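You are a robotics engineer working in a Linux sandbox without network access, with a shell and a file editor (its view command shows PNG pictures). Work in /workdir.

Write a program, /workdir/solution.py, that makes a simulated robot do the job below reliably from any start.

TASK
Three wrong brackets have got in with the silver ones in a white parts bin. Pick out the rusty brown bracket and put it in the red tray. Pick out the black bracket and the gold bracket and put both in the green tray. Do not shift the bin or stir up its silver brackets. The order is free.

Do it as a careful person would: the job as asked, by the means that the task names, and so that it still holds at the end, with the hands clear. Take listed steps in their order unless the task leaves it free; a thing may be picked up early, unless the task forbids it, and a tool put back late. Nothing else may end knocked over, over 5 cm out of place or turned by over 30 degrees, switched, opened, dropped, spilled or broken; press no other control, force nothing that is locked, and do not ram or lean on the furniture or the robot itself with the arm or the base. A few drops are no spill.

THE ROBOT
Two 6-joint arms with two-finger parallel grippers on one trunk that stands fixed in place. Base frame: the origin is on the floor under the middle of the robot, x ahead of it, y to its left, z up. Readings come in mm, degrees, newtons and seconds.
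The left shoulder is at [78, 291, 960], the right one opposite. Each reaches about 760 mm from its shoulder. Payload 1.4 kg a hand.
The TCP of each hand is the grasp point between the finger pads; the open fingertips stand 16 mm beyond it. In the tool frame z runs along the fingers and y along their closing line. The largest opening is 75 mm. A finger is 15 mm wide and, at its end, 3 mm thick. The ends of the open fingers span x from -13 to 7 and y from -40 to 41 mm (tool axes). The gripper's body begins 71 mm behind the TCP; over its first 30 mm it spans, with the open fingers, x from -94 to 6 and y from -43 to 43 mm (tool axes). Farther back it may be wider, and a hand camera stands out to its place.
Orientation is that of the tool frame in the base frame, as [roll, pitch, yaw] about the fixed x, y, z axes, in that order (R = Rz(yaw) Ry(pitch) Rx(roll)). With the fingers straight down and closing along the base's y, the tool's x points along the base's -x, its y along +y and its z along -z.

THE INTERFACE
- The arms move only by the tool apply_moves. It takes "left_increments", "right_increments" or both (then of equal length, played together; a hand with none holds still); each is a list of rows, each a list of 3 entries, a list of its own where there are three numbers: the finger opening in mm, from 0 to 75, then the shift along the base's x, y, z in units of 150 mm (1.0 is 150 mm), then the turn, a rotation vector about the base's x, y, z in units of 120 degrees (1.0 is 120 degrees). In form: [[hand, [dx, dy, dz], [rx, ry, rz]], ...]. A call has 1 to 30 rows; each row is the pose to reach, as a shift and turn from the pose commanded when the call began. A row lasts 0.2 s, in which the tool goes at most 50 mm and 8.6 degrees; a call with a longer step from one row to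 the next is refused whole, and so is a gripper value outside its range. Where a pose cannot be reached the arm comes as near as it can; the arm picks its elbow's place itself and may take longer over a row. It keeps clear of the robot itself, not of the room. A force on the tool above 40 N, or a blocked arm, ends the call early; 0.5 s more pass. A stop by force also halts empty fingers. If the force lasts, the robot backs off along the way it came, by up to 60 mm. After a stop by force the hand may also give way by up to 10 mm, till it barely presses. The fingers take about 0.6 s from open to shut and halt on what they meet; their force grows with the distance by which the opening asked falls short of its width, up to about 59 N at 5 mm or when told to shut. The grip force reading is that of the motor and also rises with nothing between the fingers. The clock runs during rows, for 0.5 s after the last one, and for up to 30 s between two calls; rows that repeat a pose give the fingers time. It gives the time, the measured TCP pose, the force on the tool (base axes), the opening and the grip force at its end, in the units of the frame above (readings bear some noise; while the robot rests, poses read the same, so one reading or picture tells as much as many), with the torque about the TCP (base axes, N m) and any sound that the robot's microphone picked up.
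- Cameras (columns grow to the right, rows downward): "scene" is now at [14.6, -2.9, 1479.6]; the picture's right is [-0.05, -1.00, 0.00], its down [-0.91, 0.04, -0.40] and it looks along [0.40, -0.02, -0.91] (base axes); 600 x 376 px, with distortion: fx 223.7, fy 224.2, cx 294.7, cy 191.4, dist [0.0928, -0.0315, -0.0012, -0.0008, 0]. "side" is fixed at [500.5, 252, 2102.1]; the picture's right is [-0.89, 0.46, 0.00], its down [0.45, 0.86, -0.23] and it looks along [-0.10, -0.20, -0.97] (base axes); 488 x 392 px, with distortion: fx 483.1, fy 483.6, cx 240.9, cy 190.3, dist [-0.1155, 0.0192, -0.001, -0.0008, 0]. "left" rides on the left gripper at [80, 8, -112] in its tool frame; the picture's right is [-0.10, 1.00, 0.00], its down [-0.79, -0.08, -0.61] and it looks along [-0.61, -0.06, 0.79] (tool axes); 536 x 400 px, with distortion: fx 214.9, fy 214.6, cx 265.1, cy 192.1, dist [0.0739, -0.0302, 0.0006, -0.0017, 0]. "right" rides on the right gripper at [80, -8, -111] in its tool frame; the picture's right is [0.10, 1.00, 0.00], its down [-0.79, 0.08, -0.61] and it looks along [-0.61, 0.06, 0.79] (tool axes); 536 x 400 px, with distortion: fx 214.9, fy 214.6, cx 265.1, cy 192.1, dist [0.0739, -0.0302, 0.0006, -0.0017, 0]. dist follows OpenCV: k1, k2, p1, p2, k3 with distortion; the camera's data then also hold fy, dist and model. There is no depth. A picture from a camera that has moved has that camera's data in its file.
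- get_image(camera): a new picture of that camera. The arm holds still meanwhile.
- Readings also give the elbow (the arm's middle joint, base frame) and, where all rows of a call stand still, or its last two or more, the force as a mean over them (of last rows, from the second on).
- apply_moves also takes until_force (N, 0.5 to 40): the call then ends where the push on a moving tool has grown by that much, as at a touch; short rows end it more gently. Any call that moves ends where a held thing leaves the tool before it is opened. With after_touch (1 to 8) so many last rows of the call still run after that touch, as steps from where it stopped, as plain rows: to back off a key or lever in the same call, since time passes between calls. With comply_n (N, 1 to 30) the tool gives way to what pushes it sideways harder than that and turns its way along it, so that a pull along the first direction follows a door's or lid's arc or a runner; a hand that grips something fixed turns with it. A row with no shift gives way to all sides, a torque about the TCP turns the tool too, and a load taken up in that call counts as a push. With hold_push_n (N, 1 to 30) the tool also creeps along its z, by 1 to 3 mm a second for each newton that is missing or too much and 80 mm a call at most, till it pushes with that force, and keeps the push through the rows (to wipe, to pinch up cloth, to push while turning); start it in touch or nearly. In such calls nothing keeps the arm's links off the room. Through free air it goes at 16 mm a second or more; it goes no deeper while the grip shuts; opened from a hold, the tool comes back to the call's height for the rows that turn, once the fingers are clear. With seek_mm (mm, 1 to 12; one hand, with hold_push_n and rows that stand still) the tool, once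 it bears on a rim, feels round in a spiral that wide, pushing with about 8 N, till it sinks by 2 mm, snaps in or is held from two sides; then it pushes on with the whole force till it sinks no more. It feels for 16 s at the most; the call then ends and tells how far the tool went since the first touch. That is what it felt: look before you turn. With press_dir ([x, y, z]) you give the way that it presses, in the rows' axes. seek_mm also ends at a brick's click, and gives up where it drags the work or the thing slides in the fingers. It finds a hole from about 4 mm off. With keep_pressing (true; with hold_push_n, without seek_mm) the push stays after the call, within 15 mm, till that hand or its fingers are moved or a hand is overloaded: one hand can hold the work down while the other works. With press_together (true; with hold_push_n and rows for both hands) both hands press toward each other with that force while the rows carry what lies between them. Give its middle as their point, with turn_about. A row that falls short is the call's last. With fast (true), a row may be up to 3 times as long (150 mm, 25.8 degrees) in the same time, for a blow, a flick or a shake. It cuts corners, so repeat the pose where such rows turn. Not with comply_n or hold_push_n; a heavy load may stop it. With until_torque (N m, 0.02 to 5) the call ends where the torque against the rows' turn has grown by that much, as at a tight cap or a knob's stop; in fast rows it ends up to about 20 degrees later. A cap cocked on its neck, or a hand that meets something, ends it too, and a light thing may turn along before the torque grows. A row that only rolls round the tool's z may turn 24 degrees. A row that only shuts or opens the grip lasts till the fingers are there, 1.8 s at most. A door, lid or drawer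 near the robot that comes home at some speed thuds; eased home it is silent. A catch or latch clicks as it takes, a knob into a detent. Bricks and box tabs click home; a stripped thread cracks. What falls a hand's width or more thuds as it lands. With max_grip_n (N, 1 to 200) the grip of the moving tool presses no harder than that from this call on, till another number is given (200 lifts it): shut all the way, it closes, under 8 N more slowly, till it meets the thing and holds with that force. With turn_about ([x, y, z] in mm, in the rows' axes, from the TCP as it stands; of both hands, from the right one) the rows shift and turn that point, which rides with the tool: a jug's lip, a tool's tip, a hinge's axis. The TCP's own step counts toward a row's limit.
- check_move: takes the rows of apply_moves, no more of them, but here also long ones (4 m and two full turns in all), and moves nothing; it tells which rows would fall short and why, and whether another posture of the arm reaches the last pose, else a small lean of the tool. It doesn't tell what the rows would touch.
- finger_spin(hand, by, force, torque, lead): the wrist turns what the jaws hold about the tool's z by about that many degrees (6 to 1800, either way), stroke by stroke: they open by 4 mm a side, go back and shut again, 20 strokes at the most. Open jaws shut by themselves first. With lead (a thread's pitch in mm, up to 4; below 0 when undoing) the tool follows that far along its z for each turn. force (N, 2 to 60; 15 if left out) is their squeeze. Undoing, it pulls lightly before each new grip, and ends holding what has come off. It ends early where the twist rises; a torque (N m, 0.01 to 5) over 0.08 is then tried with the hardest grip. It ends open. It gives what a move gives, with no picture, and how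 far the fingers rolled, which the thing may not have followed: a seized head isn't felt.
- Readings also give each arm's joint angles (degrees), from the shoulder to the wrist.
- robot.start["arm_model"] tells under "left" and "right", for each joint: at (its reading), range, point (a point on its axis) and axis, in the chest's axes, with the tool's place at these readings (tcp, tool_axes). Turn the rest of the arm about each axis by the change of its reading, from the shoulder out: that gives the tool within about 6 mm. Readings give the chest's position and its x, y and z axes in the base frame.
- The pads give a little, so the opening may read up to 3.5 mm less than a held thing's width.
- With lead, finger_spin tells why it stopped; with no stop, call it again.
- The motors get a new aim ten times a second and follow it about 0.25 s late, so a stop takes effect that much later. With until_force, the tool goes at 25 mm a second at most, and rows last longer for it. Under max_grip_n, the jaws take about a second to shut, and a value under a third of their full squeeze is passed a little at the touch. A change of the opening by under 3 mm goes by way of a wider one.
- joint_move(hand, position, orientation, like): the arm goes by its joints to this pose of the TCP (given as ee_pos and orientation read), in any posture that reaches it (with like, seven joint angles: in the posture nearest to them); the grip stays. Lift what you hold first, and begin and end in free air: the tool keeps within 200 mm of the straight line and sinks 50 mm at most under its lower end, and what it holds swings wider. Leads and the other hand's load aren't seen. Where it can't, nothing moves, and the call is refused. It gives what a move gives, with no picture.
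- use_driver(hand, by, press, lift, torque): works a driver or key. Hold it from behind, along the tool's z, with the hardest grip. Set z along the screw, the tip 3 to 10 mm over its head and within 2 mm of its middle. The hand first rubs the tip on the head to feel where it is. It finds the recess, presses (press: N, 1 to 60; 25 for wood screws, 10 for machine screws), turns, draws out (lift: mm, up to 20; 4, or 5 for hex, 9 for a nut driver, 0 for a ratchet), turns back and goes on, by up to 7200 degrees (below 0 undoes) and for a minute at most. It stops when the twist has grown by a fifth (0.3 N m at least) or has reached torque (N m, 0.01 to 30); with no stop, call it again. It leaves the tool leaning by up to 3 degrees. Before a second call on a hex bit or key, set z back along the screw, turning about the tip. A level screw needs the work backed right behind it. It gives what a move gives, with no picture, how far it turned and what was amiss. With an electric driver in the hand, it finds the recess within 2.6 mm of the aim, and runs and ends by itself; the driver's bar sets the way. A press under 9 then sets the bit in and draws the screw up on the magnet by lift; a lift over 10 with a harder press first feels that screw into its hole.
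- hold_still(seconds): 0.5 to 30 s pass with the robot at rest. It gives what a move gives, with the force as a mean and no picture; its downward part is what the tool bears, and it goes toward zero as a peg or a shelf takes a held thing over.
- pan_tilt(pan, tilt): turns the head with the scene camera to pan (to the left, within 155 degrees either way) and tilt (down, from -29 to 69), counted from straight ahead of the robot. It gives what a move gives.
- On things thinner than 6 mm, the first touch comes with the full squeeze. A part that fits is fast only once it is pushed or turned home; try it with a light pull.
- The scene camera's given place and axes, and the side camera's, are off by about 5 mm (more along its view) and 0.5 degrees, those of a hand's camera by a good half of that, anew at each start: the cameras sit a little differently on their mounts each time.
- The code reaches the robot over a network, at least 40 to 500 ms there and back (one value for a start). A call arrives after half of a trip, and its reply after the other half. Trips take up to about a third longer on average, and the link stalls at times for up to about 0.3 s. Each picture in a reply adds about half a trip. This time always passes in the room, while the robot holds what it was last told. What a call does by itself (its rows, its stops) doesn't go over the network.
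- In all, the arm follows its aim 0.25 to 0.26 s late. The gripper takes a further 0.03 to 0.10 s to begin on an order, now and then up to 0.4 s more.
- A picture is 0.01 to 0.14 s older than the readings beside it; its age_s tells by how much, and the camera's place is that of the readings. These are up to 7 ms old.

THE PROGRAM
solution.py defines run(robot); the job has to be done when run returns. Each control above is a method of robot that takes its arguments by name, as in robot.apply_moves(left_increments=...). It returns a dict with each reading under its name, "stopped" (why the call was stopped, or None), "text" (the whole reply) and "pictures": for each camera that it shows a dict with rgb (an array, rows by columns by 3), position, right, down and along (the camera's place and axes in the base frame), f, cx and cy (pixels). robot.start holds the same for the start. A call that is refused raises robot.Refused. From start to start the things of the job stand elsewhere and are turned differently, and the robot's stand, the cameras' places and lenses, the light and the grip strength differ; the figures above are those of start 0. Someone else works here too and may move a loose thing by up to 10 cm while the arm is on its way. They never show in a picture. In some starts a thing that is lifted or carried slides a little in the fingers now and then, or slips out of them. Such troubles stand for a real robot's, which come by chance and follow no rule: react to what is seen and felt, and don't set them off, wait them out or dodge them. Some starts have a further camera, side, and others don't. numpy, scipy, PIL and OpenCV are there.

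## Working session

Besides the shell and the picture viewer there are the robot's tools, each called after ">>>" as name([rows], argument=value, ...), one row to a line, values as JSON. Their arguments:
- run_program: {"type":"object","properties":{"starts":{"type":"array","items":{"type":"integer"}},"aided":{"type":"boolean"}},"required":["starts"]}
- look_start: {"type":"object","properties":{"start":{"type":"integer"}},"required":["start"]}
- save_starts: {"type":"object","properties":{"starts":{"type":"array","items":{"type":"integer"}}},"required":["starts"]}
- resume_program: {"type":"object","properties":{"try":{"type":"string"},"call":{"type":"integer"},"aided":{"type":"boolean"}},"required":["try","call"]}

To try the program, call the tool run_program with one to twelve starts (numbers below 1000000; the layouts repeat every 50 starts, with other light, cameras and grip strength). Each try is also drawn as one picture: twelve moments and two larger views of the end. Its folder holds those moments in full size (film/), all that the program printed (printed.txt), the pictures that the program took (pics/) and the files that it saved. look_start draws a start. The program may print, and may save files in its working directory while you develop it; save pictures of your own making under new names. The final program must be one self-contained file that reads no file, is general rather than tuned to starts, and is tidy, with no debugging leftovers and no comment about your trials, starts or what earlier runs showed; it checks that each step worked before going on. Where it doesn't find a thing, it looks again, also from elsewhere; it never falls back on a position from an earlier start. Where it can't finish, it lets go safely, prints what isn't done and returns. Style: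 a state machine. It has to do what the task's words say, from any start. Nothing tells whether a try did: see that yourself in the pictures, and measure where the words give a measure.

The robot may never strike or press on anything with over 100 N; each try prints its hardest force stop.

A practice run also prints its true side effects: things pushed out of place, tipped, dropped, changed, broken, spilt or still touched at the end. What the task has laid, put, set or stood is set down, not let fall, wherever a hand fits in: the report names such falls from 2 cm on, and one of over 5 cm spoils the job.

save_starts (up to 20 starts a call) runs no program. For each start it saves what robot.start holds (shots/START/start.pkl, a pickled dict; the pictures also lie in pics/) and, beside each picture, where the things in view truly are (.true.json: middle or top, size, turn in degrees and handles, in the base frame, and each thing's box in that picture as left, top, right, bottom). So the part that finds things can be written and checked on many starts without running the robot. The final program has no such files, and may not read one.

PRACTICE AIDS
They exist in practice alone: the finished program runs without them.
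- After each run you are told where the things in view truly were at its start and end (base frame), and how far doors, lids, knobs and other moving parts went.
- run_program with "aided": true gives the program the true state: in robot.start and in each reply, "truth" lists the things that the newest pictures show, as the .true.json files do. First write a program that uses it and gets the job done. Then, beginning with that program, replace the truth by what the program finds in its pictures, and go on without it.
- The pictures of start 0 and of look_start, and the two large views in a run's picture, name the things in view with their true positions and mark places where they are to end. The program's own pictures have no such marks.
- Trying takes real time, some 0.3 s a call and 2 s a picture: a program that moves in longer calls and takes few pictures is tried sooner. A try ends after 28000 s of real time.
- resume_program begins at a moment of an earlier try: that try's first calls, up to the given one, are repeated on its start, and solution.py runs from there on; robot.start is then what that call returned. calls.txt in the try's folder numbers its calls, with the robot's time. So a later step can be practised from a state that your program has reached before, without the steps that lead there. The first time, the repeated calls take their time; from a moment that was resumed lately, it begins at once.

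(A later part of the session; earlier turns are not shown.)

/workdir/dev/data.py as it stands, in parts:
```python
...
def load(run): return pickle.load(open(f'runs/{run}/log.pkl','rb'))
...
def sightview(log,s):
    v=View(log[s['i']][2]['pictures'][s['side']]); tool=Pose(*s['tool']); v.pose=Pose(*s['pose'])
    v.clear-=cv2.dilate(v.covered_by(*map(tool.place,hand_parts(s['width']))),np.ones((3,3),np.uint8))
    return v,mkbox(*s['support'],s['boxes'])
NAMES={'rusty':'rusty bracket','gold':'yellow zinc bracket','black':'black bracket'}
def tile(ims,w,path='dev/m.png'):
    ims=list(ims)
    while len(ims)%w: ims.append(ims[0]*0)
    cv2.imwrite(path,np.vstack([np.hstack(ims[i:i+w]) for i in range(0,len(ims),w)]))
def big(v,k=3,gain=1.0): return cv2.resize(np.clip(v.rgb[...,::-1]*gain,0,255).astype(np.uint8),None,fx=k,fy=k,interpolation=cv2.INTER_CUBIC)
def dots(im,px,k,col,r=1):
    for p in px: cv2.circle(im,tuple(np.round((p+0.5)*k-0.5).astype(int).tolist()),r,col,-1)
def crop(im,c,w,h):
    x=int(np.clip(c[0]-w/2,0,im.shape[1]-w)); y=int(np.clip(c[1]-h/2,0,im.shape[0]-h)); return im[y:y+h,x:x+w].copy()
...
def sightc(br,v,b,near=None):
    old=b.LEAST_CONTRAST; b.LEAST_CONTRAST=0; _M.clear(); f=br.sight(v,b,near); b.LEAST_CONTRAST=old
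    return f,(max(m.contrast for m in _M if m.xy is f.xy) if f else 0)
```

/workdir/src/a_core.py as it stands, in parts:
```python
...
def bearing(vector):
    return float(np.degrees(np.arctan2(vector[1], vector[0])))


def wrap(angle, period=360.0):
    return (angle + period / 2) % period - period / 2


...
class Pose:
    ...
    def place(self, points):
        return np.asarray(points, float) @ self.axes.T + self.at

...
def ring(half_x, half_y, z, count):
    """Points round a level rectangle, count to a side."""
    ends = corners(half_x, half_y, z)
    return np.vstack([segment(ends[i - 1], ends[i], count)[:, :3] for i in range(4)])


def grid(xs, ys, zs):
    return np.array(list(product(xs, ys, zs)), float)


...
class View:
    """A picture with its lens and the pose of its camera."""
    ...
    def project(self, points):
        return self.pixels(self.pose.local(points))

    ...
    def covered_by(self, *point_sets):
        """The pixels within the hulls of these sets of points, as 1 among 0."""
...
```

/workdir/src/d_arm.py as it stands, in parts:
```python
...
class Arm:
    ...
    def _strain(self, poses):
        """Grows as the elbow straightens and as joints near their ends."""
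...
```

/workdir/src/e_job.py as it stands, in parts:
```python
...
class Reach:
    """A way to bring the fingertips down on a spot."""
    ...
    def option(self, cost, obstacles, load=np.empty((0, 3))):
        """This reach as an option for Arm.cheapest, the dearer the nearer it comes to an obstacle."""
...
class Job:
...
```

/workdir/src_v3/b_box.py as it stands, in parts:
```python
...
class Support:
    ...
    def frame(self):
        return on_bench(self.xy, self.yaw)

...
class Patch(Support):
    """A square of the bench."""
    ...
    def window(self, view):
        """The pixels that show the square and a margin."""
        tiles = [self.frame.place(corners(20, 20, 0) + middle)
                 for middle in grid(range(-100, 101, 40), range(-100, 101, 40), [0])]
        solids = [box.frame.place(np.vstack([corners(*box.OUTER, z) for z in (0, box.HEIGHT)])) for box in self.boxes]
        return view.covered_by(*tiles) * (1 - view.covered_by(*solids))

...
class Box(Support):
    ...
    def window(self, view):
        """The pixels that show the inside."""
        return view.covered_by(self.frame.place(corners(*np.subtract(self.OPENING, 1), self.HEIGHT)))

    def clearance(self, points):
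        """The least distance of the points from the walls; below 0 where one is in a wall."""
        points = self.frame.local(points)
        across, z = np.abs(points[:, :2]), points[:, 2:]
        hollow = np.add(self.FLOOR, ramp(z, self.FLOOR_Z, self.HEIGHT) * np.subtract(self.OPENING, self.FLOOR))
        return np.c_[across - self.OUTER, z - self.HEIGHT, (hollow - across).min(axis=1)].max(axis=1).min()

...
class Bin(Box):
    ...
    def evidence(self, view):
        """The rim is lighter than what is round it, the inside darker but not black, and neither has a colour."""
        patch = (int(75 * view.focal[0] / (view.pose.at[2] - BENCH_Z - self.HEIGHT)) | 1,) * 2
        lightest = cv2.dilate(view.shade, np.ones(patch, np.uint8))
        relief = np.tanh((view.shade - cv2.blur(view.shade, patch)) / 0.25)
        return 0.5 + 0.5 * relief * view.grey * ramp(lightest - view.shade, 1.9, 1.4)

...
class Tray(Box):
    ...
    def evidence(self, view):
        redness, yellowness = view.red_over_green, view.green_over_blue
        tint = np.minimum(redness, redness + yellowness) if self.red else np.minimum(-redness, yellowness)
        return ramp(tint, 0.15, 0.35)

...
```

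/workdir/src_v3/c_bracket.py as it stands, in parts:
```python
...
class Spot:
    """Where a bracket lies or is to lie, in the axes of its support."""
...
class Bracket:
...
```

```bash
cd /workdir && cat > dev/tr.sh <<'E'
# tr.sh run from to
awk -v a=$2 -v b=$3 '$1>=a && $1<=b' runs/$1/trace.txt | sed 's/ J \[.*//; s/np.float64//g' | grep -v RECOVER | grep -v CHOOSE | cut -c1-170
E
sh dev/tr.sh 020_start3 87 130; echo; sh dev/tr.sh 020_start2 61 124
```

```text
 87    STOP the held thing left the tool ["left joints allow a turn about the tool's z of: [150.0, -90.0]", 'heard: thud']
 87 SETBACK the left arm stopped short (the held thing left the tool)
 88 LOOK_OUT black left w 0.0
 89    look 135 cost [11.1] [316.5, 127.9, 968.0] lean 15.0
 91 INSPECT black left w 74.7
 92    sight black bench False 0.77 (True, [-0.7, -0.4], 0.8)
 92 APPROACH black left w 74.7
 93    plan 122 cost [18.1] bench [-0.7, -0.4] 0.8 yaw 270 lean 42 open 45 roll 0
 95    locate bin True [0.99] box [452.0, 69.1] 1.8 m0.36 tip [-23.1, 80.6, 68.5] lvl [0.4, 1.5] -1.4
 95    sight black bench True 0.87 (False, [1.5, 2.7], 3.5)
 95 DESCEND black left w 44.6
 97    sight black bench True 0.62 (False, [-8.1, 5.6], 85.5)
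 97 SETBACK it had moved
 99 LOOK_OUT black left w 44.6
100    look 135 cost [11.2] [376.3, 135.7, 888.0] lean 15.0
101 INSPECT black left w 74.7
102    sight black bench False 0.9 (False, [3.7, -5.2], 3.1)
102 LOOK_OUT black left w 74.7
103    look 135 cost [12.0] [418.6, 141.9, 888.0] lean 15.0
104 INSPECT black left w 74.7
105    sight black bench False 0.95 (False, [3.4, -3.7], 2.3)
105 APPROACH black left w 74.7
106    plan 62 cost [23.0] bench [3.4, -3.7] 2.3 yaw 270 lean 42 open 45 roll 0
108    locate bin True [0.99] box [452.0, 68.4] 1.7 m0.36 tip [-18.8, 77.8, 68.2] lvl [0.3, 1.6] -1.5
108    sight black bench True 0.88 (False, [1.4, 1.9], 2.6)
109    plan 116 cost [19.4] bench [3.2, 2.0] 2.6 yaw 270 lean 42 open 45 roll 0
111    locate bin True [0.98] box [452.5, 68.4] 1.8 m0.36 tip [-21.0, 84.9, 66.7] lvl [0.3, 1.6] -2.0
111    sight black bench True 0.87 (False, [2.0, 1.9], 2.7)
111 DESCEND black left w 44.5
113    sight black bench True 0.59 (False, [-7.5, 5.6], 88.6)
113 SETBACK it had moved
115 LOOK_OUT black left w 44.5
116    look 135 cost [11.8] [312.3, 189.7, 888.0] lean 35.0
117 INSPECT black left w 74.6
118    sight black bench False 0.81 (False, [11.6, -5.9], 2.8)
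118 LOOK_OUT black left w 74.6
119    look 135 cost [12.6] [449.1, 119.6, 888.0] lean 15.0
120 INSPECT black left w 74.6
121    sight black bench False 0.97 (False, [0.7, -5.8], 1.3)
121 APPROACH black left w 74.6
122    plan 62 cost [27.7] bench [0.7, -5.8] 1.3 yaw 270 lean 42 open 45 roll 0
124    locate bin True [0.97] box [452.1, 68.9] 1.8 m0.36 tip [-25.8, 76.2, 66.6] lvl [0.4, 1.6] -1.6
124    sight black bench True 0.9 (False, [1.5, 2.6], 3.2)
125    plan 118 cost [19.4] bench [0.5, 2.6] 3.2 yaw 270 lean 42 open 45 roll 0
127    locate bin True [1.0] box [452.3, 68.6] 1.7 m0.36 tip [-22.4, 84.1, 67.6] lvl [0.4, 1.6] -1.9
127    sight black bench True 0.87 (False, [2.0, 2.2], 3.2)
127 DESCEND black left w 44.7
129    sight black bench True 0.59 (False, [-8.6, 4.5], 84.7)
129 SETBACK it had moved

 61 LOOK_OUT gold left w 0.0
 62    look 135 cost [14.2] [407.8, 96.4, 888.0] lean 35.0
 64 INSPECT gold left w 75.0
 65    locate green tray False [0.48, 0.48, 0.48, 0.68] box [536.5, 158.3] 12.3  tip [-139.0, -33.0, 104.3] lvl [3.7, 5.1] -15.2
 65    sight gold bench False 0.7 (True, [2.8, 0.3], -14.3)
 65 APPROACH gold left w 75.0
 66    plan 146 cost [20.9] bench [2.8, 0.3] -14.3 yaw 0 lean 18 open 25 roll -14
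 68    sight gold bench True 0.91 (True, [3.1, 5.1], -10.4)
 69    plan 173 cost [19.2] bench [3.1, 5.1] -10.4 yaw 0 lean 15 open 25 roll -14
 71    sight gold bench True 0.89 (True, [4.4, 5.0], -10.7)
 71 DESCEND gold left w 24.9
 73    sight gold bench True 0.89 (True, [-0.4, 3.5], -12.0)
 75    sight gold bench True 0.82 (True, [-3.0, 1.3], -12.3)
 77    sight gold bench True 0.82 (True, [-2.7, -0.2], -12.5)
 79    sight gold bench True 0.81 (False, [-4.8, 0.8], -12.5)
 80 GRIP gold left w 24.9
 82 SETBACK the grip missed
 84 LOOK_OUT gold left w 25.2
 85    look 135 cost [15.7] [407.9, 96.4, 928.0] lean 25.0
 86 INSPECT gold left w 74.6
 87    locate green tray True [1.0] box [529.0, 136.7] 10.2  tip [-126.4, -16.9, 146.2] lvl [1.7, 4.9] -14.7
 87    sight gold bench False 0.72 (False, [5.2, -13.2], 161.1)
 87 LOOK_OUT gold left w 74.6
 88    look 135 cost [6.0] [477.0, 48.5, 888.0] lean 15.0
 89 INSPECT gold left w 74.6
 90    locate green tray True [0.99] box [530.0, 135.3] 10.1  tip [-66.3, -75.1, 111.7] lvl [2.3, 5.2] -9.2
 90    sight gold bench False 0.83 (False, [5.9, -13.8], 166.7)
 90 APPROACH gold left w 74.6
 91    plan 85 cost [45.0] bench [5.9, -13.8] 166.7 yaw 180 lean 21 open 25 roll -26
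 93    sight gold bench True 0.94 (True, [9.8, -6.5], 167.1)
 94    plan 130 cost [24.6] bench [9.8, -6.5] 167.1 yaw 180 lean 21 open 25 roll -14
 96    sight gold bench True 0.93 (True, [8.7, -10.5], 169.3)
 96 DESCEND gold left w 24.7
 98    sight gold bench True 0.94 (False, [6.3, -11.1], 168.3)
 98 SETBACK the hand didn't get down to its goal
100 LOOK_OUT gold left w 24.7
101    look 135 cost [16.3] [452.1, 147.5, 928.0] lean 25.0
102 INSPECT gold left w 74.6
103    locate green tray True [0.97] box [531.0, 144.6] 10.2  tip [-78.8, 16.4, 143.9] lvl [1.1, 6.2] -9.4
103    sight gold bench False 0.55 None
103 LOOK_OUT gold left w 74.6
104    look 113 cost [19.2] [467.0, 20.2, 928.0] lean 15.0
105 INSPECT gold left w 74.6
106    locate bin True [1.0] box [496.0, -49.7] -1.6 m0.53 tip [-29.9, 69.8, 110.3] lvl [2.4, 5.7] -9.0
106    sight gold bench False 0.82 (False, [4.2, -16.0], 170.3)
106 LOOK_OUT gold left w 74.6
107    look 135 cost [8.6] [494.6, 69.6, 888.0] lean 15.0
108 INSPECT gold left w 74.6
109    sight gold bench False 0.81 (False, [8.1, -9.3], -6.3)
109 APPROACH gold left w 74.6
110    plan 121 cost [31.4] bench [8.1, -9.3] -6.3 yaw 0 lean 15 open 25 roll -26
112    sight gold bench True 0.9 (True, [9.2, -5.5], 168.4)
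113    plan 126 cost [24.2] bench [9.2, -5.5] -11.6 yaw 0 lean 18 open 25 roll -14
115    sight gold bench True 0.94 (True, [7.7, -10.0], 168.7)
115 DESCEND gold left w 24.9
117    sight gold bench True 0.93 (False, [6.5, -12.2], 166.5)
119    sight gold bench True 0.92 (False, [6.1, -12.7], 165.6)
121    sight gold bench True 0.91 (False, [6.3, -12.4], 166.5)
121 SETBACK the hand didn't get down to its goal
123 LOOK_OUT gold left w 24.9
124    look 135 cost [13.7] [468.0, 31.0, 888.0] lean 15.0
```

```bash
cd /workdir && export PYTHONPATH=$PYTHONPATH:dev && cat > dev/t42.py <<'E'
# t42.py run:i ...  picture crop with found outline + evidence
from data import *
ims=[]; cache={}
for a in sys.argv[1:]:
    run,i=a.split(':'); i=int(i)
    if run not in cache: cache[run]=load(run)
    log,N,S=cache[run]; s=[s for s in S if s['i']==i][0]
    v,b=sightview(log,s); br=Bracket(s['colour'],None,None); near=s['near'] and Spot(b,*s['near'])
    f,c=sightc(br,v,b,near); w=b.window(v)*v.clear
    ev=br.evidence(v,w,b)*w
    im=big(v,2,1.2); e=cv2.resize((np.dstack([ev*255+(1-w)*60,ev*255,ev*255])).clip(0,255).astype(np.uint8),None,fx=2,fy=2)
    if f:
        px=v.project(f.frame.place(ring(17,7,4,5))); dots(im,px,2,(0,0,255)); dots(e,px,2,(0,0,255)); c0=px.mean(0)*2
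    else: c0=v.project(b.frame.place([[0,0,b.FLOOR_Z]]))[0]*2
    tr=[t for t in log[i][2].get('truth',[]) if t.get('name')==NAMES[s['colour']]]
    if tr and 'box' in tr[0]:
        bx=tr[0]['box']; bx=bx[s['side']] if isinstance(bx,dict) else bx
        cv2.rectangle(im,(int(bx[0]*2),int(bx[1]*2)),(int(bx[2]*2),int(bx[3]*2)),(0,255,0),1); c0=np.array([bx[0]+bx[2],bx[1]+bx[3]])
    t=np.hstack([crop(im,c0,330,260),crop(e,c0,200,260)]); cv2.putText(t,'%s %.2f'%(a[4:],c),(3,14),0,0.5,(0,255,255),1); ims.append(t)
tile(ims,3)
E
python - <<'E'
from data import *
log,N,S=load('020_start3'); print(log[97][2]['truth'][:2])
E
sh dev/tr.sh 020_start4 24 60;  sh dev/tr.sh 020_start4 150 305 | grep -v "LOOK_OUT\|INSPECT\|  look " | head -70
```

```text
[{'name': 'black bracket', 'centre': [430.0, 151.0, 784.0], 'size': [34.0, 14.0, 9.0], 'yaw': 0.0, 'tilt': 0, 'foot_top_z': [780.0, 789.0]}, {'name': 'pass tray', 'centre': [439.0, 355.0, 794.0], 'size': [105.0, 75.0, 28.0], 'yaw': 162.0, 'tilt': 0, 'foot_top_z': [780.0, 808.0]}]
 24 LOOK_OUT rusty right w 0.0
 25    look 135 cost [14.7] [373.7, -128.0, 888.0] lean 25.0
 27 INSPECT rusty right w 74.5
 28    locate red tray True [0.95] box [475.7, -133.9] 47.2  tip [-66.3, 79.6, 107.5] lvl [-4.7, 1.1] -8.0
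 28    sight rusty bench False 0.67 (True, [6.0, -3.7], 0.0)
 28 APPROACH rusty right w 74.5
 29    plan 128 cost [19.6] bench [6.0, -3.7] 0.0 yaw 90 lean 36 open 45 roll 0
 31    sight rusty bench True 0.9 (True, [-1.9, -0.5], 0.3)
 32    plan 126 cost [18.9] bench [-1.9, -0.5] 0.3 yaw 90 lean 39 open 45 roll 0
 34    locate bin True [1.0] box [449.9, 23.9] -3.0 m0.56 tip [-28.9, -79.5, 64.2] lvl [-4.0, 0.5] -11.7
 34    sight rusty bench True 0.92 (False, [0.8, -3.9], 0.3)
 34 DESCEND rusty right w 44.6
 36    sight rusty bench True 0.84 (False, [1.7, -4.5], -1.6)
 38    sight rusty bench True 0.75 (False, [1.1, -4.7], -3.7)
 39 GRIP rusty right w 44.5
 41 CARRY rusty right w 32.8
 42    plan 315 cost [7.3] red tray [0.0, -6.0] -65.4 yaw 0 lean 36 open 45 roll 0.0
 43    STOP stopped in row 12 (right hand): the held thing left the tool; the commanded pose is now the measured one ["right joints allow a turn about the tool's z of: [1
 43 SETBACK the right arm stopped short (stopped in row 12 (right hand): the held thing left the tool; the commanded pose is now the measured one)
 44 LOOK_OUT rusty right w 0.0
 45    look 135 cost [13.6] [389.7, -157.6, 928.0] lean 15.0
 47 INSPECT rusty right w 75.1
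 48    locate red tray True [0.9] box [479.0, -135.8] 46.3  tip [-78.1, 48.9, 150.9] lvl [-4.6, 1.3] -4.1
 48    sight rusty bench False 0.0 None
 48 LOOK_OUT rusty right w 75.1
 49    look 108 cost [10.6] [462.7, -23.5, 888.0] lean 15.0
 50 INSPECT rusty right w 75.1
 51    sight rusty bench False 0.0 None
 51 LOOK_OUT rusty right w 75.1
 52    look 102 cost [1.6] [466.6, -135.4, 888.0] lean 25.0
 53 INSPECT rusty right w 75.1
 54    locate red tray True [0.94] box [478.5, -133.0] 47.1  tip [-9.2, 6.2, 99.9] lvl [-5.9, 1.0] -8.2
 54    sight rusty bench False 0.0 None
 54 LOOK_OUT rusty right w 75.1
 55    look 135 cost [12.2] [386.4, -107.4, 888.0] lean 15.0
 56 INSPECT rusty right w 75.1
 57    sight rusty bench False 0.0 None
 57 LOOK_OUT rusty right w 75.1
 58    look 125 cost [18.8] [359.6, -43.9, 968.0] lean 15.0
 59 INSPECT rusty right w 75.1
 60    sight rusty bench False 0.0 None
 60 LOOK_OUT rusty right w 75.1
150    locate red tray True [0.83, 0.82] box [477.5, -140.4] 51.8  tip [3.0, -13.7, 37.1] lvl [2.4, -1.0] -5.5
150    sight rusty red tray True 0.42 None
150 SETBACK it was not where it had been seen
155    locate bin True [1.0] box [447.8, 19.4] 1.3 m0.56 tip [-105.9, -14.5, 112.7] lvl [1.9, -0.4] -0.9
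155    sight rusty bench False 0.0 None
158    locate red tray True [0.56, 0.95, 0.95, 0.39] box [481.1, -137.5] 52.0  tip [-5.5, 106.1, 183.8] lvl [1.8, -0.6] -1.9
158    sight rusty bench False 0.0 None
161    locate bin True [1.0] box [450.4, 20.5] 1.7 m0.56 tip [-24.3, 54.5, 149.1] lvl [1.1, -0.4] 0.3
161    sight rusty bench False 0.0 None
164    locate bin True [1.0] box [446.6, 22.1] 1.5 m0.56 tip [-177.9, -63.0, 145.3] lvl [2.0, -0.2] -1.2
164    sight rusty bench False 0.0 None
167    sight rusty bench False 0.0 None
170    sight rusty bench False 0.0 None
173    locate bin True [1.0] box [447.7, 21.3] 1.4 m0.56 tip [-196.2, -56.5, 107.3] lvl [2.4, -0.4] -1.7
173    sight rusty bench False 0.0 None
176    sight rusty bench False 0.0 None
179    locate red tray True [0.96] box [477.8, -137.4] 51.8  tip [31.1, 6.7, 105.0] lvl [2.6, -0.3] -3.3
179    sight rusty bench False 0.0 None
182    locate red tray False [0.49, 0.51, 0.52] box [477.8, -137.4] 51.8  tip [44.7, 70.7, 104.9] lvl [2.6, -0.3] -3.3
182 SETBACK the red tray was not where it had been seen
183 SURVEY rusty left w 75.0
186    seek red tray 1.47 minf [478.2, -132.4] 51.4
190    locate bin True [0.99] box [448.9, 17.9] 1.3 m0.56 tip [-107.7, -13.3, 68.5] lvl [2.0, -0.6] -1.1
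190    sight rusty bench False 0.0 None
193    locate red tray True [0.97] box [481.9, -136.8] 52.1  tip [13.0, 96.1, 144.1] lvl [1.7, -0.9] -1.8
193    sight rusty bench False 0.0 None
196    locate bin True [1.0] box [449.9, 19.9] 1.7 m0.56 tip [-14.0, 14.0, 108.5] lvl [0.9, -0.7] -1.9
196    sight rusty bench False 0.0 None
199    sight rusty bench False 0.0 None
202    locate bin True [0.93] box [450.7, 19.1] 1.4 m0.56 tip [-18.2, 37.5, 68.8] lvl [1.2, -0.7] -0.6
202    sight rusty bench False 0.0 None
205    locate bin True [1.0] box [445.8, 20.9] 1.4 m0.56 tip [-116.2, -96.0, 147.1] lvl [1.9, -0.0] -1.6
205    sight rusty bench False 0.0 None
208    locate bin True [1.0] box [450.4, 22.8] 1.8 m0.56 tip [-137.3, 14.4, 150.4] lvl [1.9, -0.4] 0.1
208    sight rusty bench False 0.0 None
211    locate bin True [0.99] box [448.0, 22.3] 1.4 m0.56 tip [-220.3, -47.9, 146.2] lvl [2.3, -0.4] -1.0
211    sight rusty bench False 0.0 None
214    sight rusty bench False 0.0 None
217    locate red tray True [0.97] box [476.3, -136.6] 51.9  tip [6.2, 11.5, 102.5] lvl [2.0, -1.1] -3.9
217    sight rusty red tray False 0.85 (True, [-3.6, -14.9], -32.2)
220    locate bin True [0.98] box [450.9, 21.1] 2.0 m0.56 tip [-55.9, 31.9, 111.3] lvl [1.4, -0.1] 0.0
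220    sight gold bin False 0.87 (False, [-24.0, -27.2], 0.4)
223    locate bin True [1.0] box [446.1, 18.2] 1.5 m0.56 tip [-32.0, -11.9, 108.0] lvl [0.9, -0.1] -0.7
223    sight gold bin False 0.93 (True, [-24.2, -27.5], 0.5)
223 APPROACH gold left w 75.0
224    plan 250 cost [11.4] bin [-24.2, -27.5] 0.5 yaw 0 lean 15 open 25 roll 0
226    locate bin True [1.0] box [447.9, 18.1] 1.4 m0.56 tip [-29.3, -27.9, 68.9] lvl [1.6, 0.3] -0.6
226    sight gold bin True 0.98 (False, [-24.3, -27.3], -0.7)
226 DESCEND gold left w 25.7
228    locate bin True [0.99] box [449.4, 19.1] 1.6 m0.56 tip [-29.1, -29.4, 32.1] lvl [1.6, 0.3] -1.3
228    sight gold bin True 0.98 (False, [-24.2, -27.3], -1.5)
230    locate bin True [0.97] box [449.6, 18.8] 1.5 m0.56 tip [-27.9, -27.1, 12.5] lvl [1.6, 0.4] -1.0
230    sight gold bin True 0.98 (False, [-24.4, -27.5], 0.5)
232    locate bin True [0.94] box [449.5, 18.4] 1.6 m0.56 tip [-26.6, -27.9, -0.1] lvl [1.7, 0.4] -1.4
232 GRIP gold left w 25.7
234 CARRY gold left w 13.7
235    plan 315 cost [6.6] green tray [-22.0, 6.0] -54.0 yaw 0 lean 12 open 25 roll 0.0
237    locate green tray True [0.95] box [380.6, 200.7] 37.5  tip [-29.6, 11.0, 103.9] lvl [0.9, -1.5] -1.2
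237 LOWER gold left w 13.7
239    locate green tray True [0.93] box [378.7, 201.0] 37.9  tip [-22.8, 7.3, 36.0] lvl [0.8, -0.8] 0.9
241    locate green tray True [0.92] box [378.9, 199.6] 37.9  tip [-24.5, 9.7, 13.3] lvl [0.6, 0.2] 2.4
242 RELEASE gold left w 13.7
245    locate green tray True [0.96] box [380.0, 199.2] 37.5  tip [-25.5, 10.0, 100.9] lvl [0.7, -1.4] -0.8
245    sight gold green tray False 0.95 (True, [-21.5, 6.4], -52.7)
248    locate bin True [1.0] box [448.7, 17.7] 1.5 m0.56 tip [-29.0, -1.7, 68.9] lvl [1.4, 0.2] 0.1
248    sight black bin False 0.92 (False, [-25.2, -0.6], -2.1)
251    locate bin True [1.0] box [446.4, 17.9] 1.5 m0.56 tip [-29.7, -8.0, 64.8] lvl [1.3, -0.0] -1.0
251    sight black bin False 0.9 (True, [-25.1, 0.3], 0.4)
251 APPROACH black left w 74.7
252    plan 260 cost [1.2] bin [-25.1, 0.3] 0.4 yaw 0 lean 15 open 25 roll 0
```

```bash
cd /workdir && export PYTHONPATH=$PYTHONPATH:dev && for r in 0 13 14 11; do echo == $r; sed -n '/INJECTED/,$p' runs/020_start$r/trace.txt | grep "sight\|SETBACK\|GRIP\|CARRY" | grep -v "0.0 None" | cut -c1-100 | head -22; done
```

```text
== 0
 74 SETBACK the left arm stopped short (the held thing left the tool)
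 79    sight black bin False 0.5 None
 82    sight black bin False 0.59 None
 94    sight black bench False 0.42 None
100    sight black bench False 0.39 None
103    sight black bench False 0.47 None
109    sight black bench False 0.29 None
112    sight black bench False 0.43 None
115    sight black bench False 0.29 None
118    sight black bench False 0.48 None
121    sight black bench False 0.44 None
124    sight black bench False 0.44 None
127    sight black bench False 0.26 None
130    sight black bench False 0.18 None
130 SETBACK the left arm didn't find it
135    sight black bin False 0.69 (True, [36.0, 8.2], 0.1)
138    sight black bin True 0.57 (True, [34.4, -0.6], 179.4)
141    sight black bin True 0.6 (True, [32.8, -0.6], -182.3)
143    sight black bin True 0.6 (True, [37.0, -0.6], 179.9)
145    sight black bin True 0.39 None
145 SETBACK it was not where it had been seen
150    sight black bin False 0.5 None
== 13
 84 SETBACK the left arm stopped short (the held thing left the tool)
 89    sight black green tray False 0.46 None
 92    sight black green tray False 0.32 None
 95    sight black bench False 0.51 None
 98    sight black bench False 0.15 None
104    sight black bench False 0.39 None
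107    sight black bench False 0.29 None
113    sight black bench False 0.26 None
116    sight black bench False 0.21 None
119    sight black bench False 0.31 None
122    sight black bench False 0.47 None
125    sight black bench False 0.1 None
128    sight black bench False 0.38 None
131    sight black bench False 0.11 None
134    sight black bench False 0.35 None
137    sight black bench False 0.31 None
140    sight black bin False 0.24 None
140 SETBACK the left arm didn't find it
150 SETBACK the green tray was not where it had been seen
161 SETBACK the green tray was not where it had been seen
172 SETBACK the green tray was not where it had been seen
180 SETBACK the green tray was turned otherwise than it had seemed
== 14
 84 SETBACK the left arm stopped short (the held thing left the tool)
 92    sight black bench False 0.71 (True, [21.8, -55.3], -152.6)
 99 SETBACK it was not where it had been seen
104    sight black bench False 0.62 None
107    sight black bench False 0.59 None
113    sight black bench False 0.47 None
116    sight black bench False 0.6 None
119    sight black bench False 0.21 None
122    sight black bench False 0.37 None
125    sight black bench False 0.59 None
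128    sight black bench False 0.56 None
131    sight black green tray False 0.21 None
134    sight black bench False 0.89 (False, [11.2, 81.3], -152.9)
143    sight black bench False 0.45 None
146    sight black bench False 0.5 None
152    sight black bench False 0.14 None
155    sight black bench False 0.51 None
161    sight black bin False 0.11 None
164    sight black bin False 0.23 None
167    sight black bench False 0.15 None
177    sight black bench False 0.34 None
180    sight black bench False 0.54 None
== 11
 23 SETBACK the right arm stopped short (the held thing left the tool)
 28    sight rusty bin False 0.89 (True, [34.6, 7.5], -19.3)
 31    sight rusty bin True 0.78 (True, [37.0, -2.3], -22.3)
 34    sight rusty bin True 0.75 (True, [37.0, 0.6], -21.2)
 36    sight rusty bin True 0.69 (True, [31.9, 2.6], 165.1)
 38    sight rusty bin True 0.64 (True, [31.3, 5.6], 177.3)
 40    sight rusty bin True 0.53 (True, [32.3, 6.3], -185.5)
 42    sight rusty bin True 0.5 (True, [37.0, 8.8], -171.4)
 42 SETBACK it had moved
 47    sight rusty bin False 0.62 (True, [30.1, 14.3], -17.3)
 50    sight rusty bin True 0.77 (True, [36.9, 4.3], -1.6)
 53    sight rusty bin True 0.82 (True, [36.4, 8.8], 1.6)
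 56    sight rusty bin True 0.8 (True, [36.9, 9.0], -1.1)
 58    sight rusty bin True 0.66 (True, [37.0, 8.9], -3.0)
 60    sight rusty bin True 0.64 (True, [34.9, 7.8], -180.9)
 62    sight rusty bin True 0.62 (False, [36.3, 12.2], 127.8)
 62 SETBACK it had moved
 67    sight rusty bin False 0.66 (True, [34.7, 8.9], 3.0)
 70    sight rusty bin True 0.67 (True, [36.2, 8.5], -170.0)
 72    sight rusty bin True 0.57 (True, [37.0, 9.8], -164.5)
 74    sight rusty bin True 0.51 (False, [36.6, 14.2], -26.7)
 74 SETBACK it had moved
```

```bash
cd /workdir && export PYTHONPATH=$PYTHONPATH:dev && python dev/t42.py 020_start3:95 020_start3:97 020_start0:79 020_start0:135 020_start0:143 020_start11:34 020_start11:40 020_start13:89 020_start13:92 020_start14:92 020_start14:104 020_start4:150
```

```text
(no output)
```

View /workdir/dev/m.png

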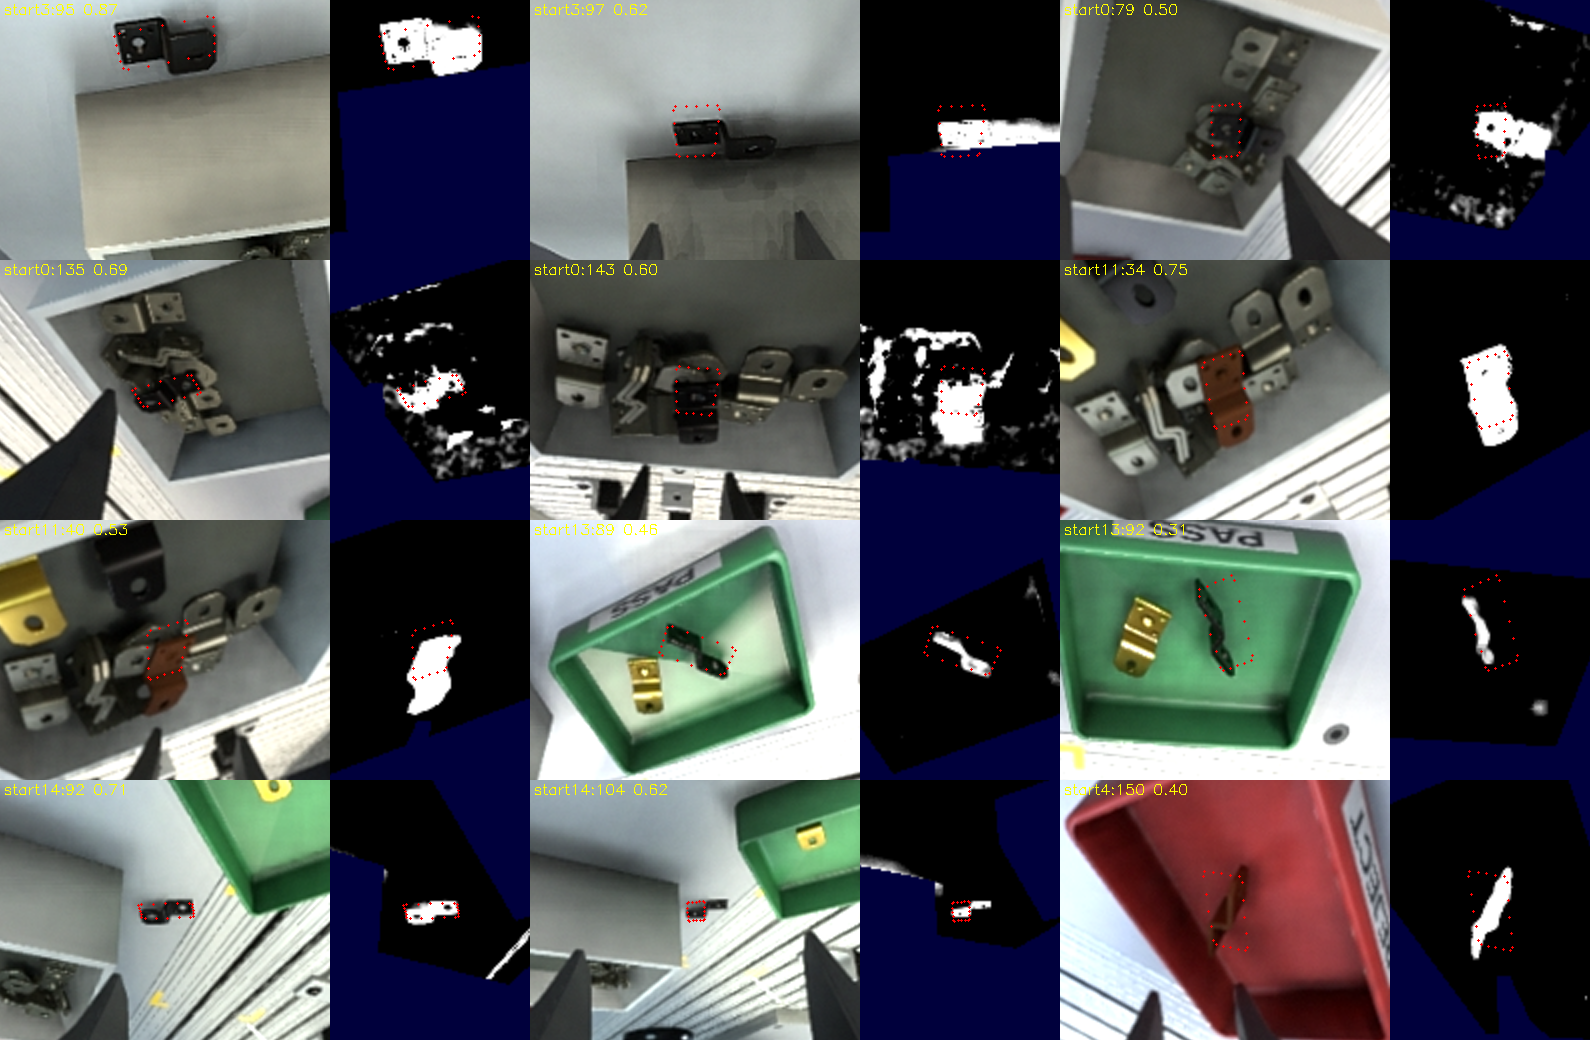

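```bash
cd /workdir && export PYTHONPATH=$PYTHONPATH:dev && cat > dev/t43.py <<'E'
from data import *
import os
res=[]
for p in sorted(glob.glob('runs/01[4-8]*')):
    run=os.path.basename(p)
    try: log,N,S=load(run)
    except Exception as e: continue
    for col in ('gold','rusty'):
        P=[]
        for n in N:
            if n['holding'] and n['tag']==col:
                v=View(log[n['i']][2]['pictures'][n['side']]); v.pose=Pose(*n['mount'])
                roi=v.covered_by(grid([-24,24],[-5,5],[4,24]))
                ev=Bracket(col,None,None).evidence(v,roi,None)*roi
                ys,xs=np.nonzero(ev>0.5)
                if len(ys)>50: P.append((np.percentile(ys,2),np.percentile(ys,98)))
        if len(P)>1: res.append((np.abs(np.array(P)-P[0]).max(0).min(),run,col,np.array(P).T.tolist()))
res.sort(reverse=True); print(len(res))
for r in res[:8]: print(r)
E
python dev/t43.py
```

```text
100
(np.float64(3.0), '016_start310', 'rusty', [[152.0, 152.0, 149.0, 151.0], [175.0, 176.0, 175.0, 178.0]])
(np.float64(3.0), '015_start226', 'rusty', [[155.0, 152.0, 153.0], [191.0, 191.0, 195.0]])
(np.float64(3.0), '015_start217', 'gold', [[140.0, 150.0, 149.0, 150.0], [180.0, 181.0, 180.91999999999996, 183.0]])
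(np.float64(3.0), '014_start113', 'gold', [[137.0, 147.0, 147.0], [184.0, 184.0, 187.0]])
(np.float64(3.0), '014_start109', 'rusty', [[152.0, 152.5, 151.0, 157.0, 152.0], [180.0, 180.0, 180.0, 183.0, 182.0]])
(np.float64(2.0), '018_start28', 'rusty', [[151.0, 153.0, 153.0], [193.0, 195.0, 195.0]])
(np.float64(2.0), '018_start28', 'gold', [[152.0, 152.0, 153.0, 154.0], [189.5, 180.0, 193.0, 193.0]])
(np.float64(2.0), '017_start437', 'rusty', [[145.0, 144.0, 143.0], [187.0, 187.0, 190.0]])
```

```bash
cd /workdir && export PYTHONPATH=$PYTHONPATH:dev && cat > dev/t44.py <<'E'
from data import *
for run in sys.argv[1:]:
    log,N,S=load(run); last={}; print('==',run)
    for i,(n,k,o) in enumerate(log):
        for t in o.get('truth') or []:
            if t['name'] in NAMES.values() or 'bin' in t['name'] or t['name'] in('pass tray','reject tray'):
                c=np.array(t['centre'])
                if t['name'] in last and np.abs(c-last[t['name']]).max()>2.5 and c[2]<845 and n=='get_image': print(i,t['name'],last[t['name']],'->',c,t['yaw'],t['tilt'])
                if c[2]<845: last[t['name']]=c
E
python dev/t44.py 020_start11 020_start2 020_start14 | head -50; sh dev/tr.sh 020_start11 159 190 | grep -v "LOOK_OUT\|INSPECT\|  look "
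```

```text
== 020_start11
== 020_start2
== 020_start14
159    locate bin True [0.93] box [454.0, 19.6] 1.9 m0.49 tip [32.6, 8.6, 13.0] lvl [2.9, -0.8] 2.1
159    sight rusty bin True 0.6 (False, [37.0, 9.3], -56.0)
159 SETBACK it had moved
164    locate bin True [0.98] box [449.4, 21.4] 2.9 m0.49 tip [-16.3, 4.3, 68.9] lvl [1.4, -1.3] 1.5
164    sight rusty bin False 0.78 (True, [32.8, 3.7], 0.1)
164 APPROACH rusty left w 75.3
165    plan 216 cost [9.1] bin [32.8, 3.7] 0.1 yaw 0 lean 36 open 25 roll 0
167    locate bin True [0.99] box [452.3, 18.1] 2.1 m0.49 tip [27.7, 8.3, 68.9] lvl [2.7, -0.9] 1.8
167    sight rusty bin True 0.72 (True, [37.0, 7.5], 4.6)
168    plan 182 cost [23.2] bin [37.0, 7.5] 4.6 yaw 0 lean 42 open 25 roll 0
170    locate bin True [1.0] box [453.0, 18.1] 1.8 m0.49 tip [34.4, 8.6, 68.1] lvl [3.0, -0.8] 1.8
170    sight rusty bin True 0.67 (True, [36.9, 8.6], 5.1)
170 DESCEND rusty left w 24.7
172    locate bin False [0.44, 0.41] box [453.0, 18.1] 1.8 m0.49 tip [34.6, 9.0, 32.3] lvl [3.0, -0.8] 1.8
172 SETBACK the bin was not where it had been seen
177    locate bin True [1.0] box [451.0, 24.4] 2.8 m0.49 tip [-65.9, 36.8, 147.9] lvl [1.5, -1.6] 2.6
177    sight rusty bin False 0.74 (True, [31.9, 3.9], 0.6)
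177 APPROACH rusty left w 74.9
178    plan 226 cost [8.5] bin [31.9, 3.9] 0.6 yaw 0 lean 33 open 25 roll 0
180    locate bin True [1.0] box [452.5, 18.1] 2.2 m0.49 tip [30.5, 10.0, 70.7] lvl [2.6, -0.9] 2.1
180    sight rusty bin True 0.77 (True, [35.3, 7.6], 2.3)
181    plan 208 cost [15.1] bin [35.3, 7.6] 2.3 yaw 0 lean 42 open 25 roll 0
183    locate bin True [1.0] box [453.3, 18.1] 1.8 m0.49 tip [32.1, 8.9, 68.2] lvl [2.9, -0.9] 1.8
183    sight rusty bin True 0.68 (True, [37.0, 8.1], 5.5)
183 DESCEND rusty left w 25.7
185    locate bin True [0.84, 0.46] box [452.7, 17.9] 2.0 m0.49 tip [33.7, 8.8, 30.7] lvl [2.8, -0.9] 2.4
185    sight rusty bin True 0.57 (True, [37.0, 7.9], -176.0)
187    locate bin True [0.95] box [453.6, 19.6] 2.0 m0.49 tip [33.3, 6.4, 12.6] lvl [2.7, -0.7] 2.1
187    sight rusty bin True 0.6 (False, [37.0, 11.3], -51.7)
187 SETBACK it had moved
```

```bash
cd /workdir && export PYTHONPATH=$PYTHONPATH:dev && sed -i "s/ and n=='get_image'//" dev/t44.py && python dev/t44.py 020_start11 020_start2 020_start14 | awk 'NR<=60' | cut -c1-110; sh dev/tr.sh 020_start11 205 240 | grep -v "LOOK_OUT\|INSPECT\|  look "
```

```text
== 020_start11
23 rusty bracket [426.  47. 825.] -> [476.  22. 836.] -21.0 6
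41 rusty bracket [476.  22. 836.] -> [476.  28. 834.] -8.0 27
211 yellow zinc bracket [426.  -7. 824.] -> [426. -10. 825.] -15.0 21
211 rusty bracket [476.  29. 831.] -> [472.  21. 834.] -4.0 89
212 rusty bracket [472.  21. 834.] -> [463.  24. 827.] -13.0 88
213 rusty bracket [463.  24. 827.] -> [463.  28. 827.] -19.0 90
470 yellow zinc bracket [424.  -9. 825.] -> [326.   8. 818.] 47.0 21
472 yellow zinc bracket [326.   8. 818.] -> [325.   8. 795.] 47.0 21
474 yellow zinc bracket [325.   8. 795.] -> [325.   8. 785.] 47.0 21
496 black bracket [427.  17. 825.] -> [459. 310. 823.] -2.0 4
498 black bracket [459. 310. 823.] -> [459. 308. 802.] -2.0 4
500 black bracket [459. 308. 802.] -> [458. 309. 790.] -2.0 4
== 020_start2
28 rusty bracket [476.  -2. 825.] -> [ 491. -187.  825.] -28.0 0
30 rusty bracket [ 491. -187.  825.] -> [ 491. -188.  801.] -28.0 0
32 rusty bracket [ 491. -188.  801.] -> [ 490. -187.  790.] -28.0 1
60 yellow zinc bracket [476. -57. 825.] -> [528.  51. 784.] -9.0 0
81 yellow zinc bracket [528.  51. 784.] -> [533.  43. 785.] -6.0 22
140 black bracket [476. -31. 824.] -> [478. -34. 824.] -3.0 0
140 white parts bin [500. -31. 813.] -> [502. -35. 813.] -93.0 0
225 yellow zinc bracket [532.  43. 785.] -> [529.  43. 785.] -3.0 15
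230 yellow zinc bracket [529.  43. 785.] -> [514. 150. 822.] 101.0 27
232 yellow zinc bracket [514. 150. 822.] -> [515. 151. 805.] 102.0 26
234 yellow zinc bracket [515. 151. 805.] -> [512. 151. 792.] 102.0 26
235 yellow zinc bracket [512. 151. 792.] -> [510. 152. 789.] 96.0 24
255 black bracket [478. -34. 824.] -> [552. 160. 825.] 3.0 1
257 black bracket [552. 160. 825.] -> [550. 159. 800.] 3.0 2
259 black bracket [550. 159. 800.] -> [551. 157. 791.] 3.0 2
260 black bracket [551. 157. 791.] -> [551. 158. 788.] 3.0 0
== 020_start14
27 rusty bracket [425.  -2. 825.] -> [ 455. -243.  824.] 8.0 2
29 rusty bracket [ 455. -243.  824.] -> [ 457. -242.  802.] 8.0 2
31 rusty bracket [ 457. -242.  802.] -> [ 457. -243.  791.] 8.0 2
32 rusty bracket [ 457. -243.  791.] -> [ 457. -243.  788.] 8.0 0
57 yellow zinc bracket [426. -57. 825.] -> [546. 132. 821.] -40.0 1
59 yellow zinc bracket [546. 132. 821.] -> [547. 128. 802.] -40.0 1
61 yellow zinc bracket [547. 128. 802.] -> [547. 127. 791.] -40.0 1
62 yellow zinc bracket [547. 127. 791.] -> [547. 127. 788.] -40.0 0
84 black bracket [426. -30. 825.] -> [543.  12. 784.] -155.0 0
84 pass tray [563. 113. 794.] -> [567. 115. 794.] -41.0 0
206    locate bin True [0.9] box [453.7, 19.4] 1.8 m0.49 tip [37.3, 4.2, 10.0] lvl [2.8, -1.1] 2.7
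208    locate bin True [0.92] box [453.8, 19.5] 1.7 m0.49 tip [37.5, 4.1, 9.8] lvl [2.8, -1.1] 2.9
210    locate bin True [0.92] box [453.8, 19.4] 1.7 m0.49 tip [37.3, 4.1, 9.9] lvl [2.8, -1.1] 2.9
210 GRIP rusty left w 24.4
212 SETBACK the grip missed
217    locate bin True [0.97] box [450.3, 20.8] 2.3 m0.49 tip [-41.5, 22.5, 107.8] lvl [1.5, -1.4] 2.4
217    sight gold bin False 0.54 None
220    locate bin True [1.0] box [449.4, 18.8] 2.1 m0.49 tip [-20.0, -2.5, 68.0] lvl [1.7, -0.9] 1.6
220    sight gold bin False 0.71 (False, [-28.9, -28.8], -11.2)
223    locate bin True [0.88] box [450.7, 20.3] 1.6 m0.49 tip [-55.0, 22.3, 68.7] lvl [1.3, -2.2] 1.3
223    sight gold bin False 0.45 None
226    sight gold bench False 0.0 None
229    sight gold bench False 0.0 None
232    locate bin True [0.94] box [449.4, 24.7] 2.1 m0.49 tip [-157.1, -12.8, 150.2] lvl [1.6, -1.1] 4.0
232    sight gold bench False 0.0 None
235    locate bin True [1.0] box [445.4, 25.6] 1.9 m0.49 tip [-155.0, -99.7, 146.4] lvl [1.7, -1.4] 2.1
235    sight gold bench False 0.0 None
238    sight gold bench False 0.0 None
```

```bash
cd /workdir && export PYTHONPATH=$PYTHONPATH:dev && cat > dev/t45.py <<'E'
from data import *
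log,N,S=load('018_start2')
class R: Refused=Exception
r=R(); r.start=log[0][2]; job=Job(r); rng=np.random.default_rng(int(sys.argv[1]))
for arm in job.arms: arm.reply=log[59][2]
def opts(spot,obst,skews,rolls):
    o=[]
    for yaw,skew,slack,lean,roll in product((0,180),skews,(11,7),range(6,43,6),rolls):
        o+=Reach(spot,yaw+skew,lean,14+slack+0.33*abs(skew),roll).option(5*np.sqrt(abs(roll))+0.5*abs(skew),obst)
    return sorted(o,key=lambda x:x[0])
def ok(o):
    for c,poses,re in o:
        for arm in job.arms:
            if abs(wrap(re.yaw+re.spot.yaw-bearing(re.spot.frame.at-arm.base)))<115 and arm._strain(poses)<np.inf: return True
    return False
res=[]
for k in range(36):
    job.bin.xy,job.bin.yaw=np.array([rng.choice([450,500,550.]),rng.choice([-30,20,70.])]),0
    while True:
        yaw=rng.uniform(-90,90)
        spot=Spot(job.bin,rng.uniform([-36,-40],[0,40]),yaw) if k%2 else Spot(Patch(job.bin.xy+[rng.uniform(-50,20),rng.choice([-1,1])*rng.uniform(70,120)],[job.bin]),np.zeros(2),yaw)
        if job.bin.clearance(spot.frame.place(ring(17,7,1,3)))>0: break
    a=ok(opts(spot,[job.bin],[0],[0])); b=a or ok(opts(spot,[job.bin],[0],[-14,14,-26,26])); c=a or ok(opts(spot,[job.bin],[-24,24],[0])); d=b or c or ok(opts(spot,[job.bin],[-24,24],[-14,14,-26,26]))
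    res.append((k%2,a,b,c,d))
res=np.array(res,float)
for k in (1,0): print('bin' if k else 'beside',res[res[:,0]==k,1:].sum(0),'of',(res[:,0]==k).sum())
E
(python dev/t45.py 1 & python dev/t45.py 2; wait)
```

```text
bin [18. 18. 18. 18.] of 18
beside [14. 18. 17. 18.] of 18
bin [18. 18. 18. 18.] of 18
beside [14. 18. 16. 18.] of 18
```

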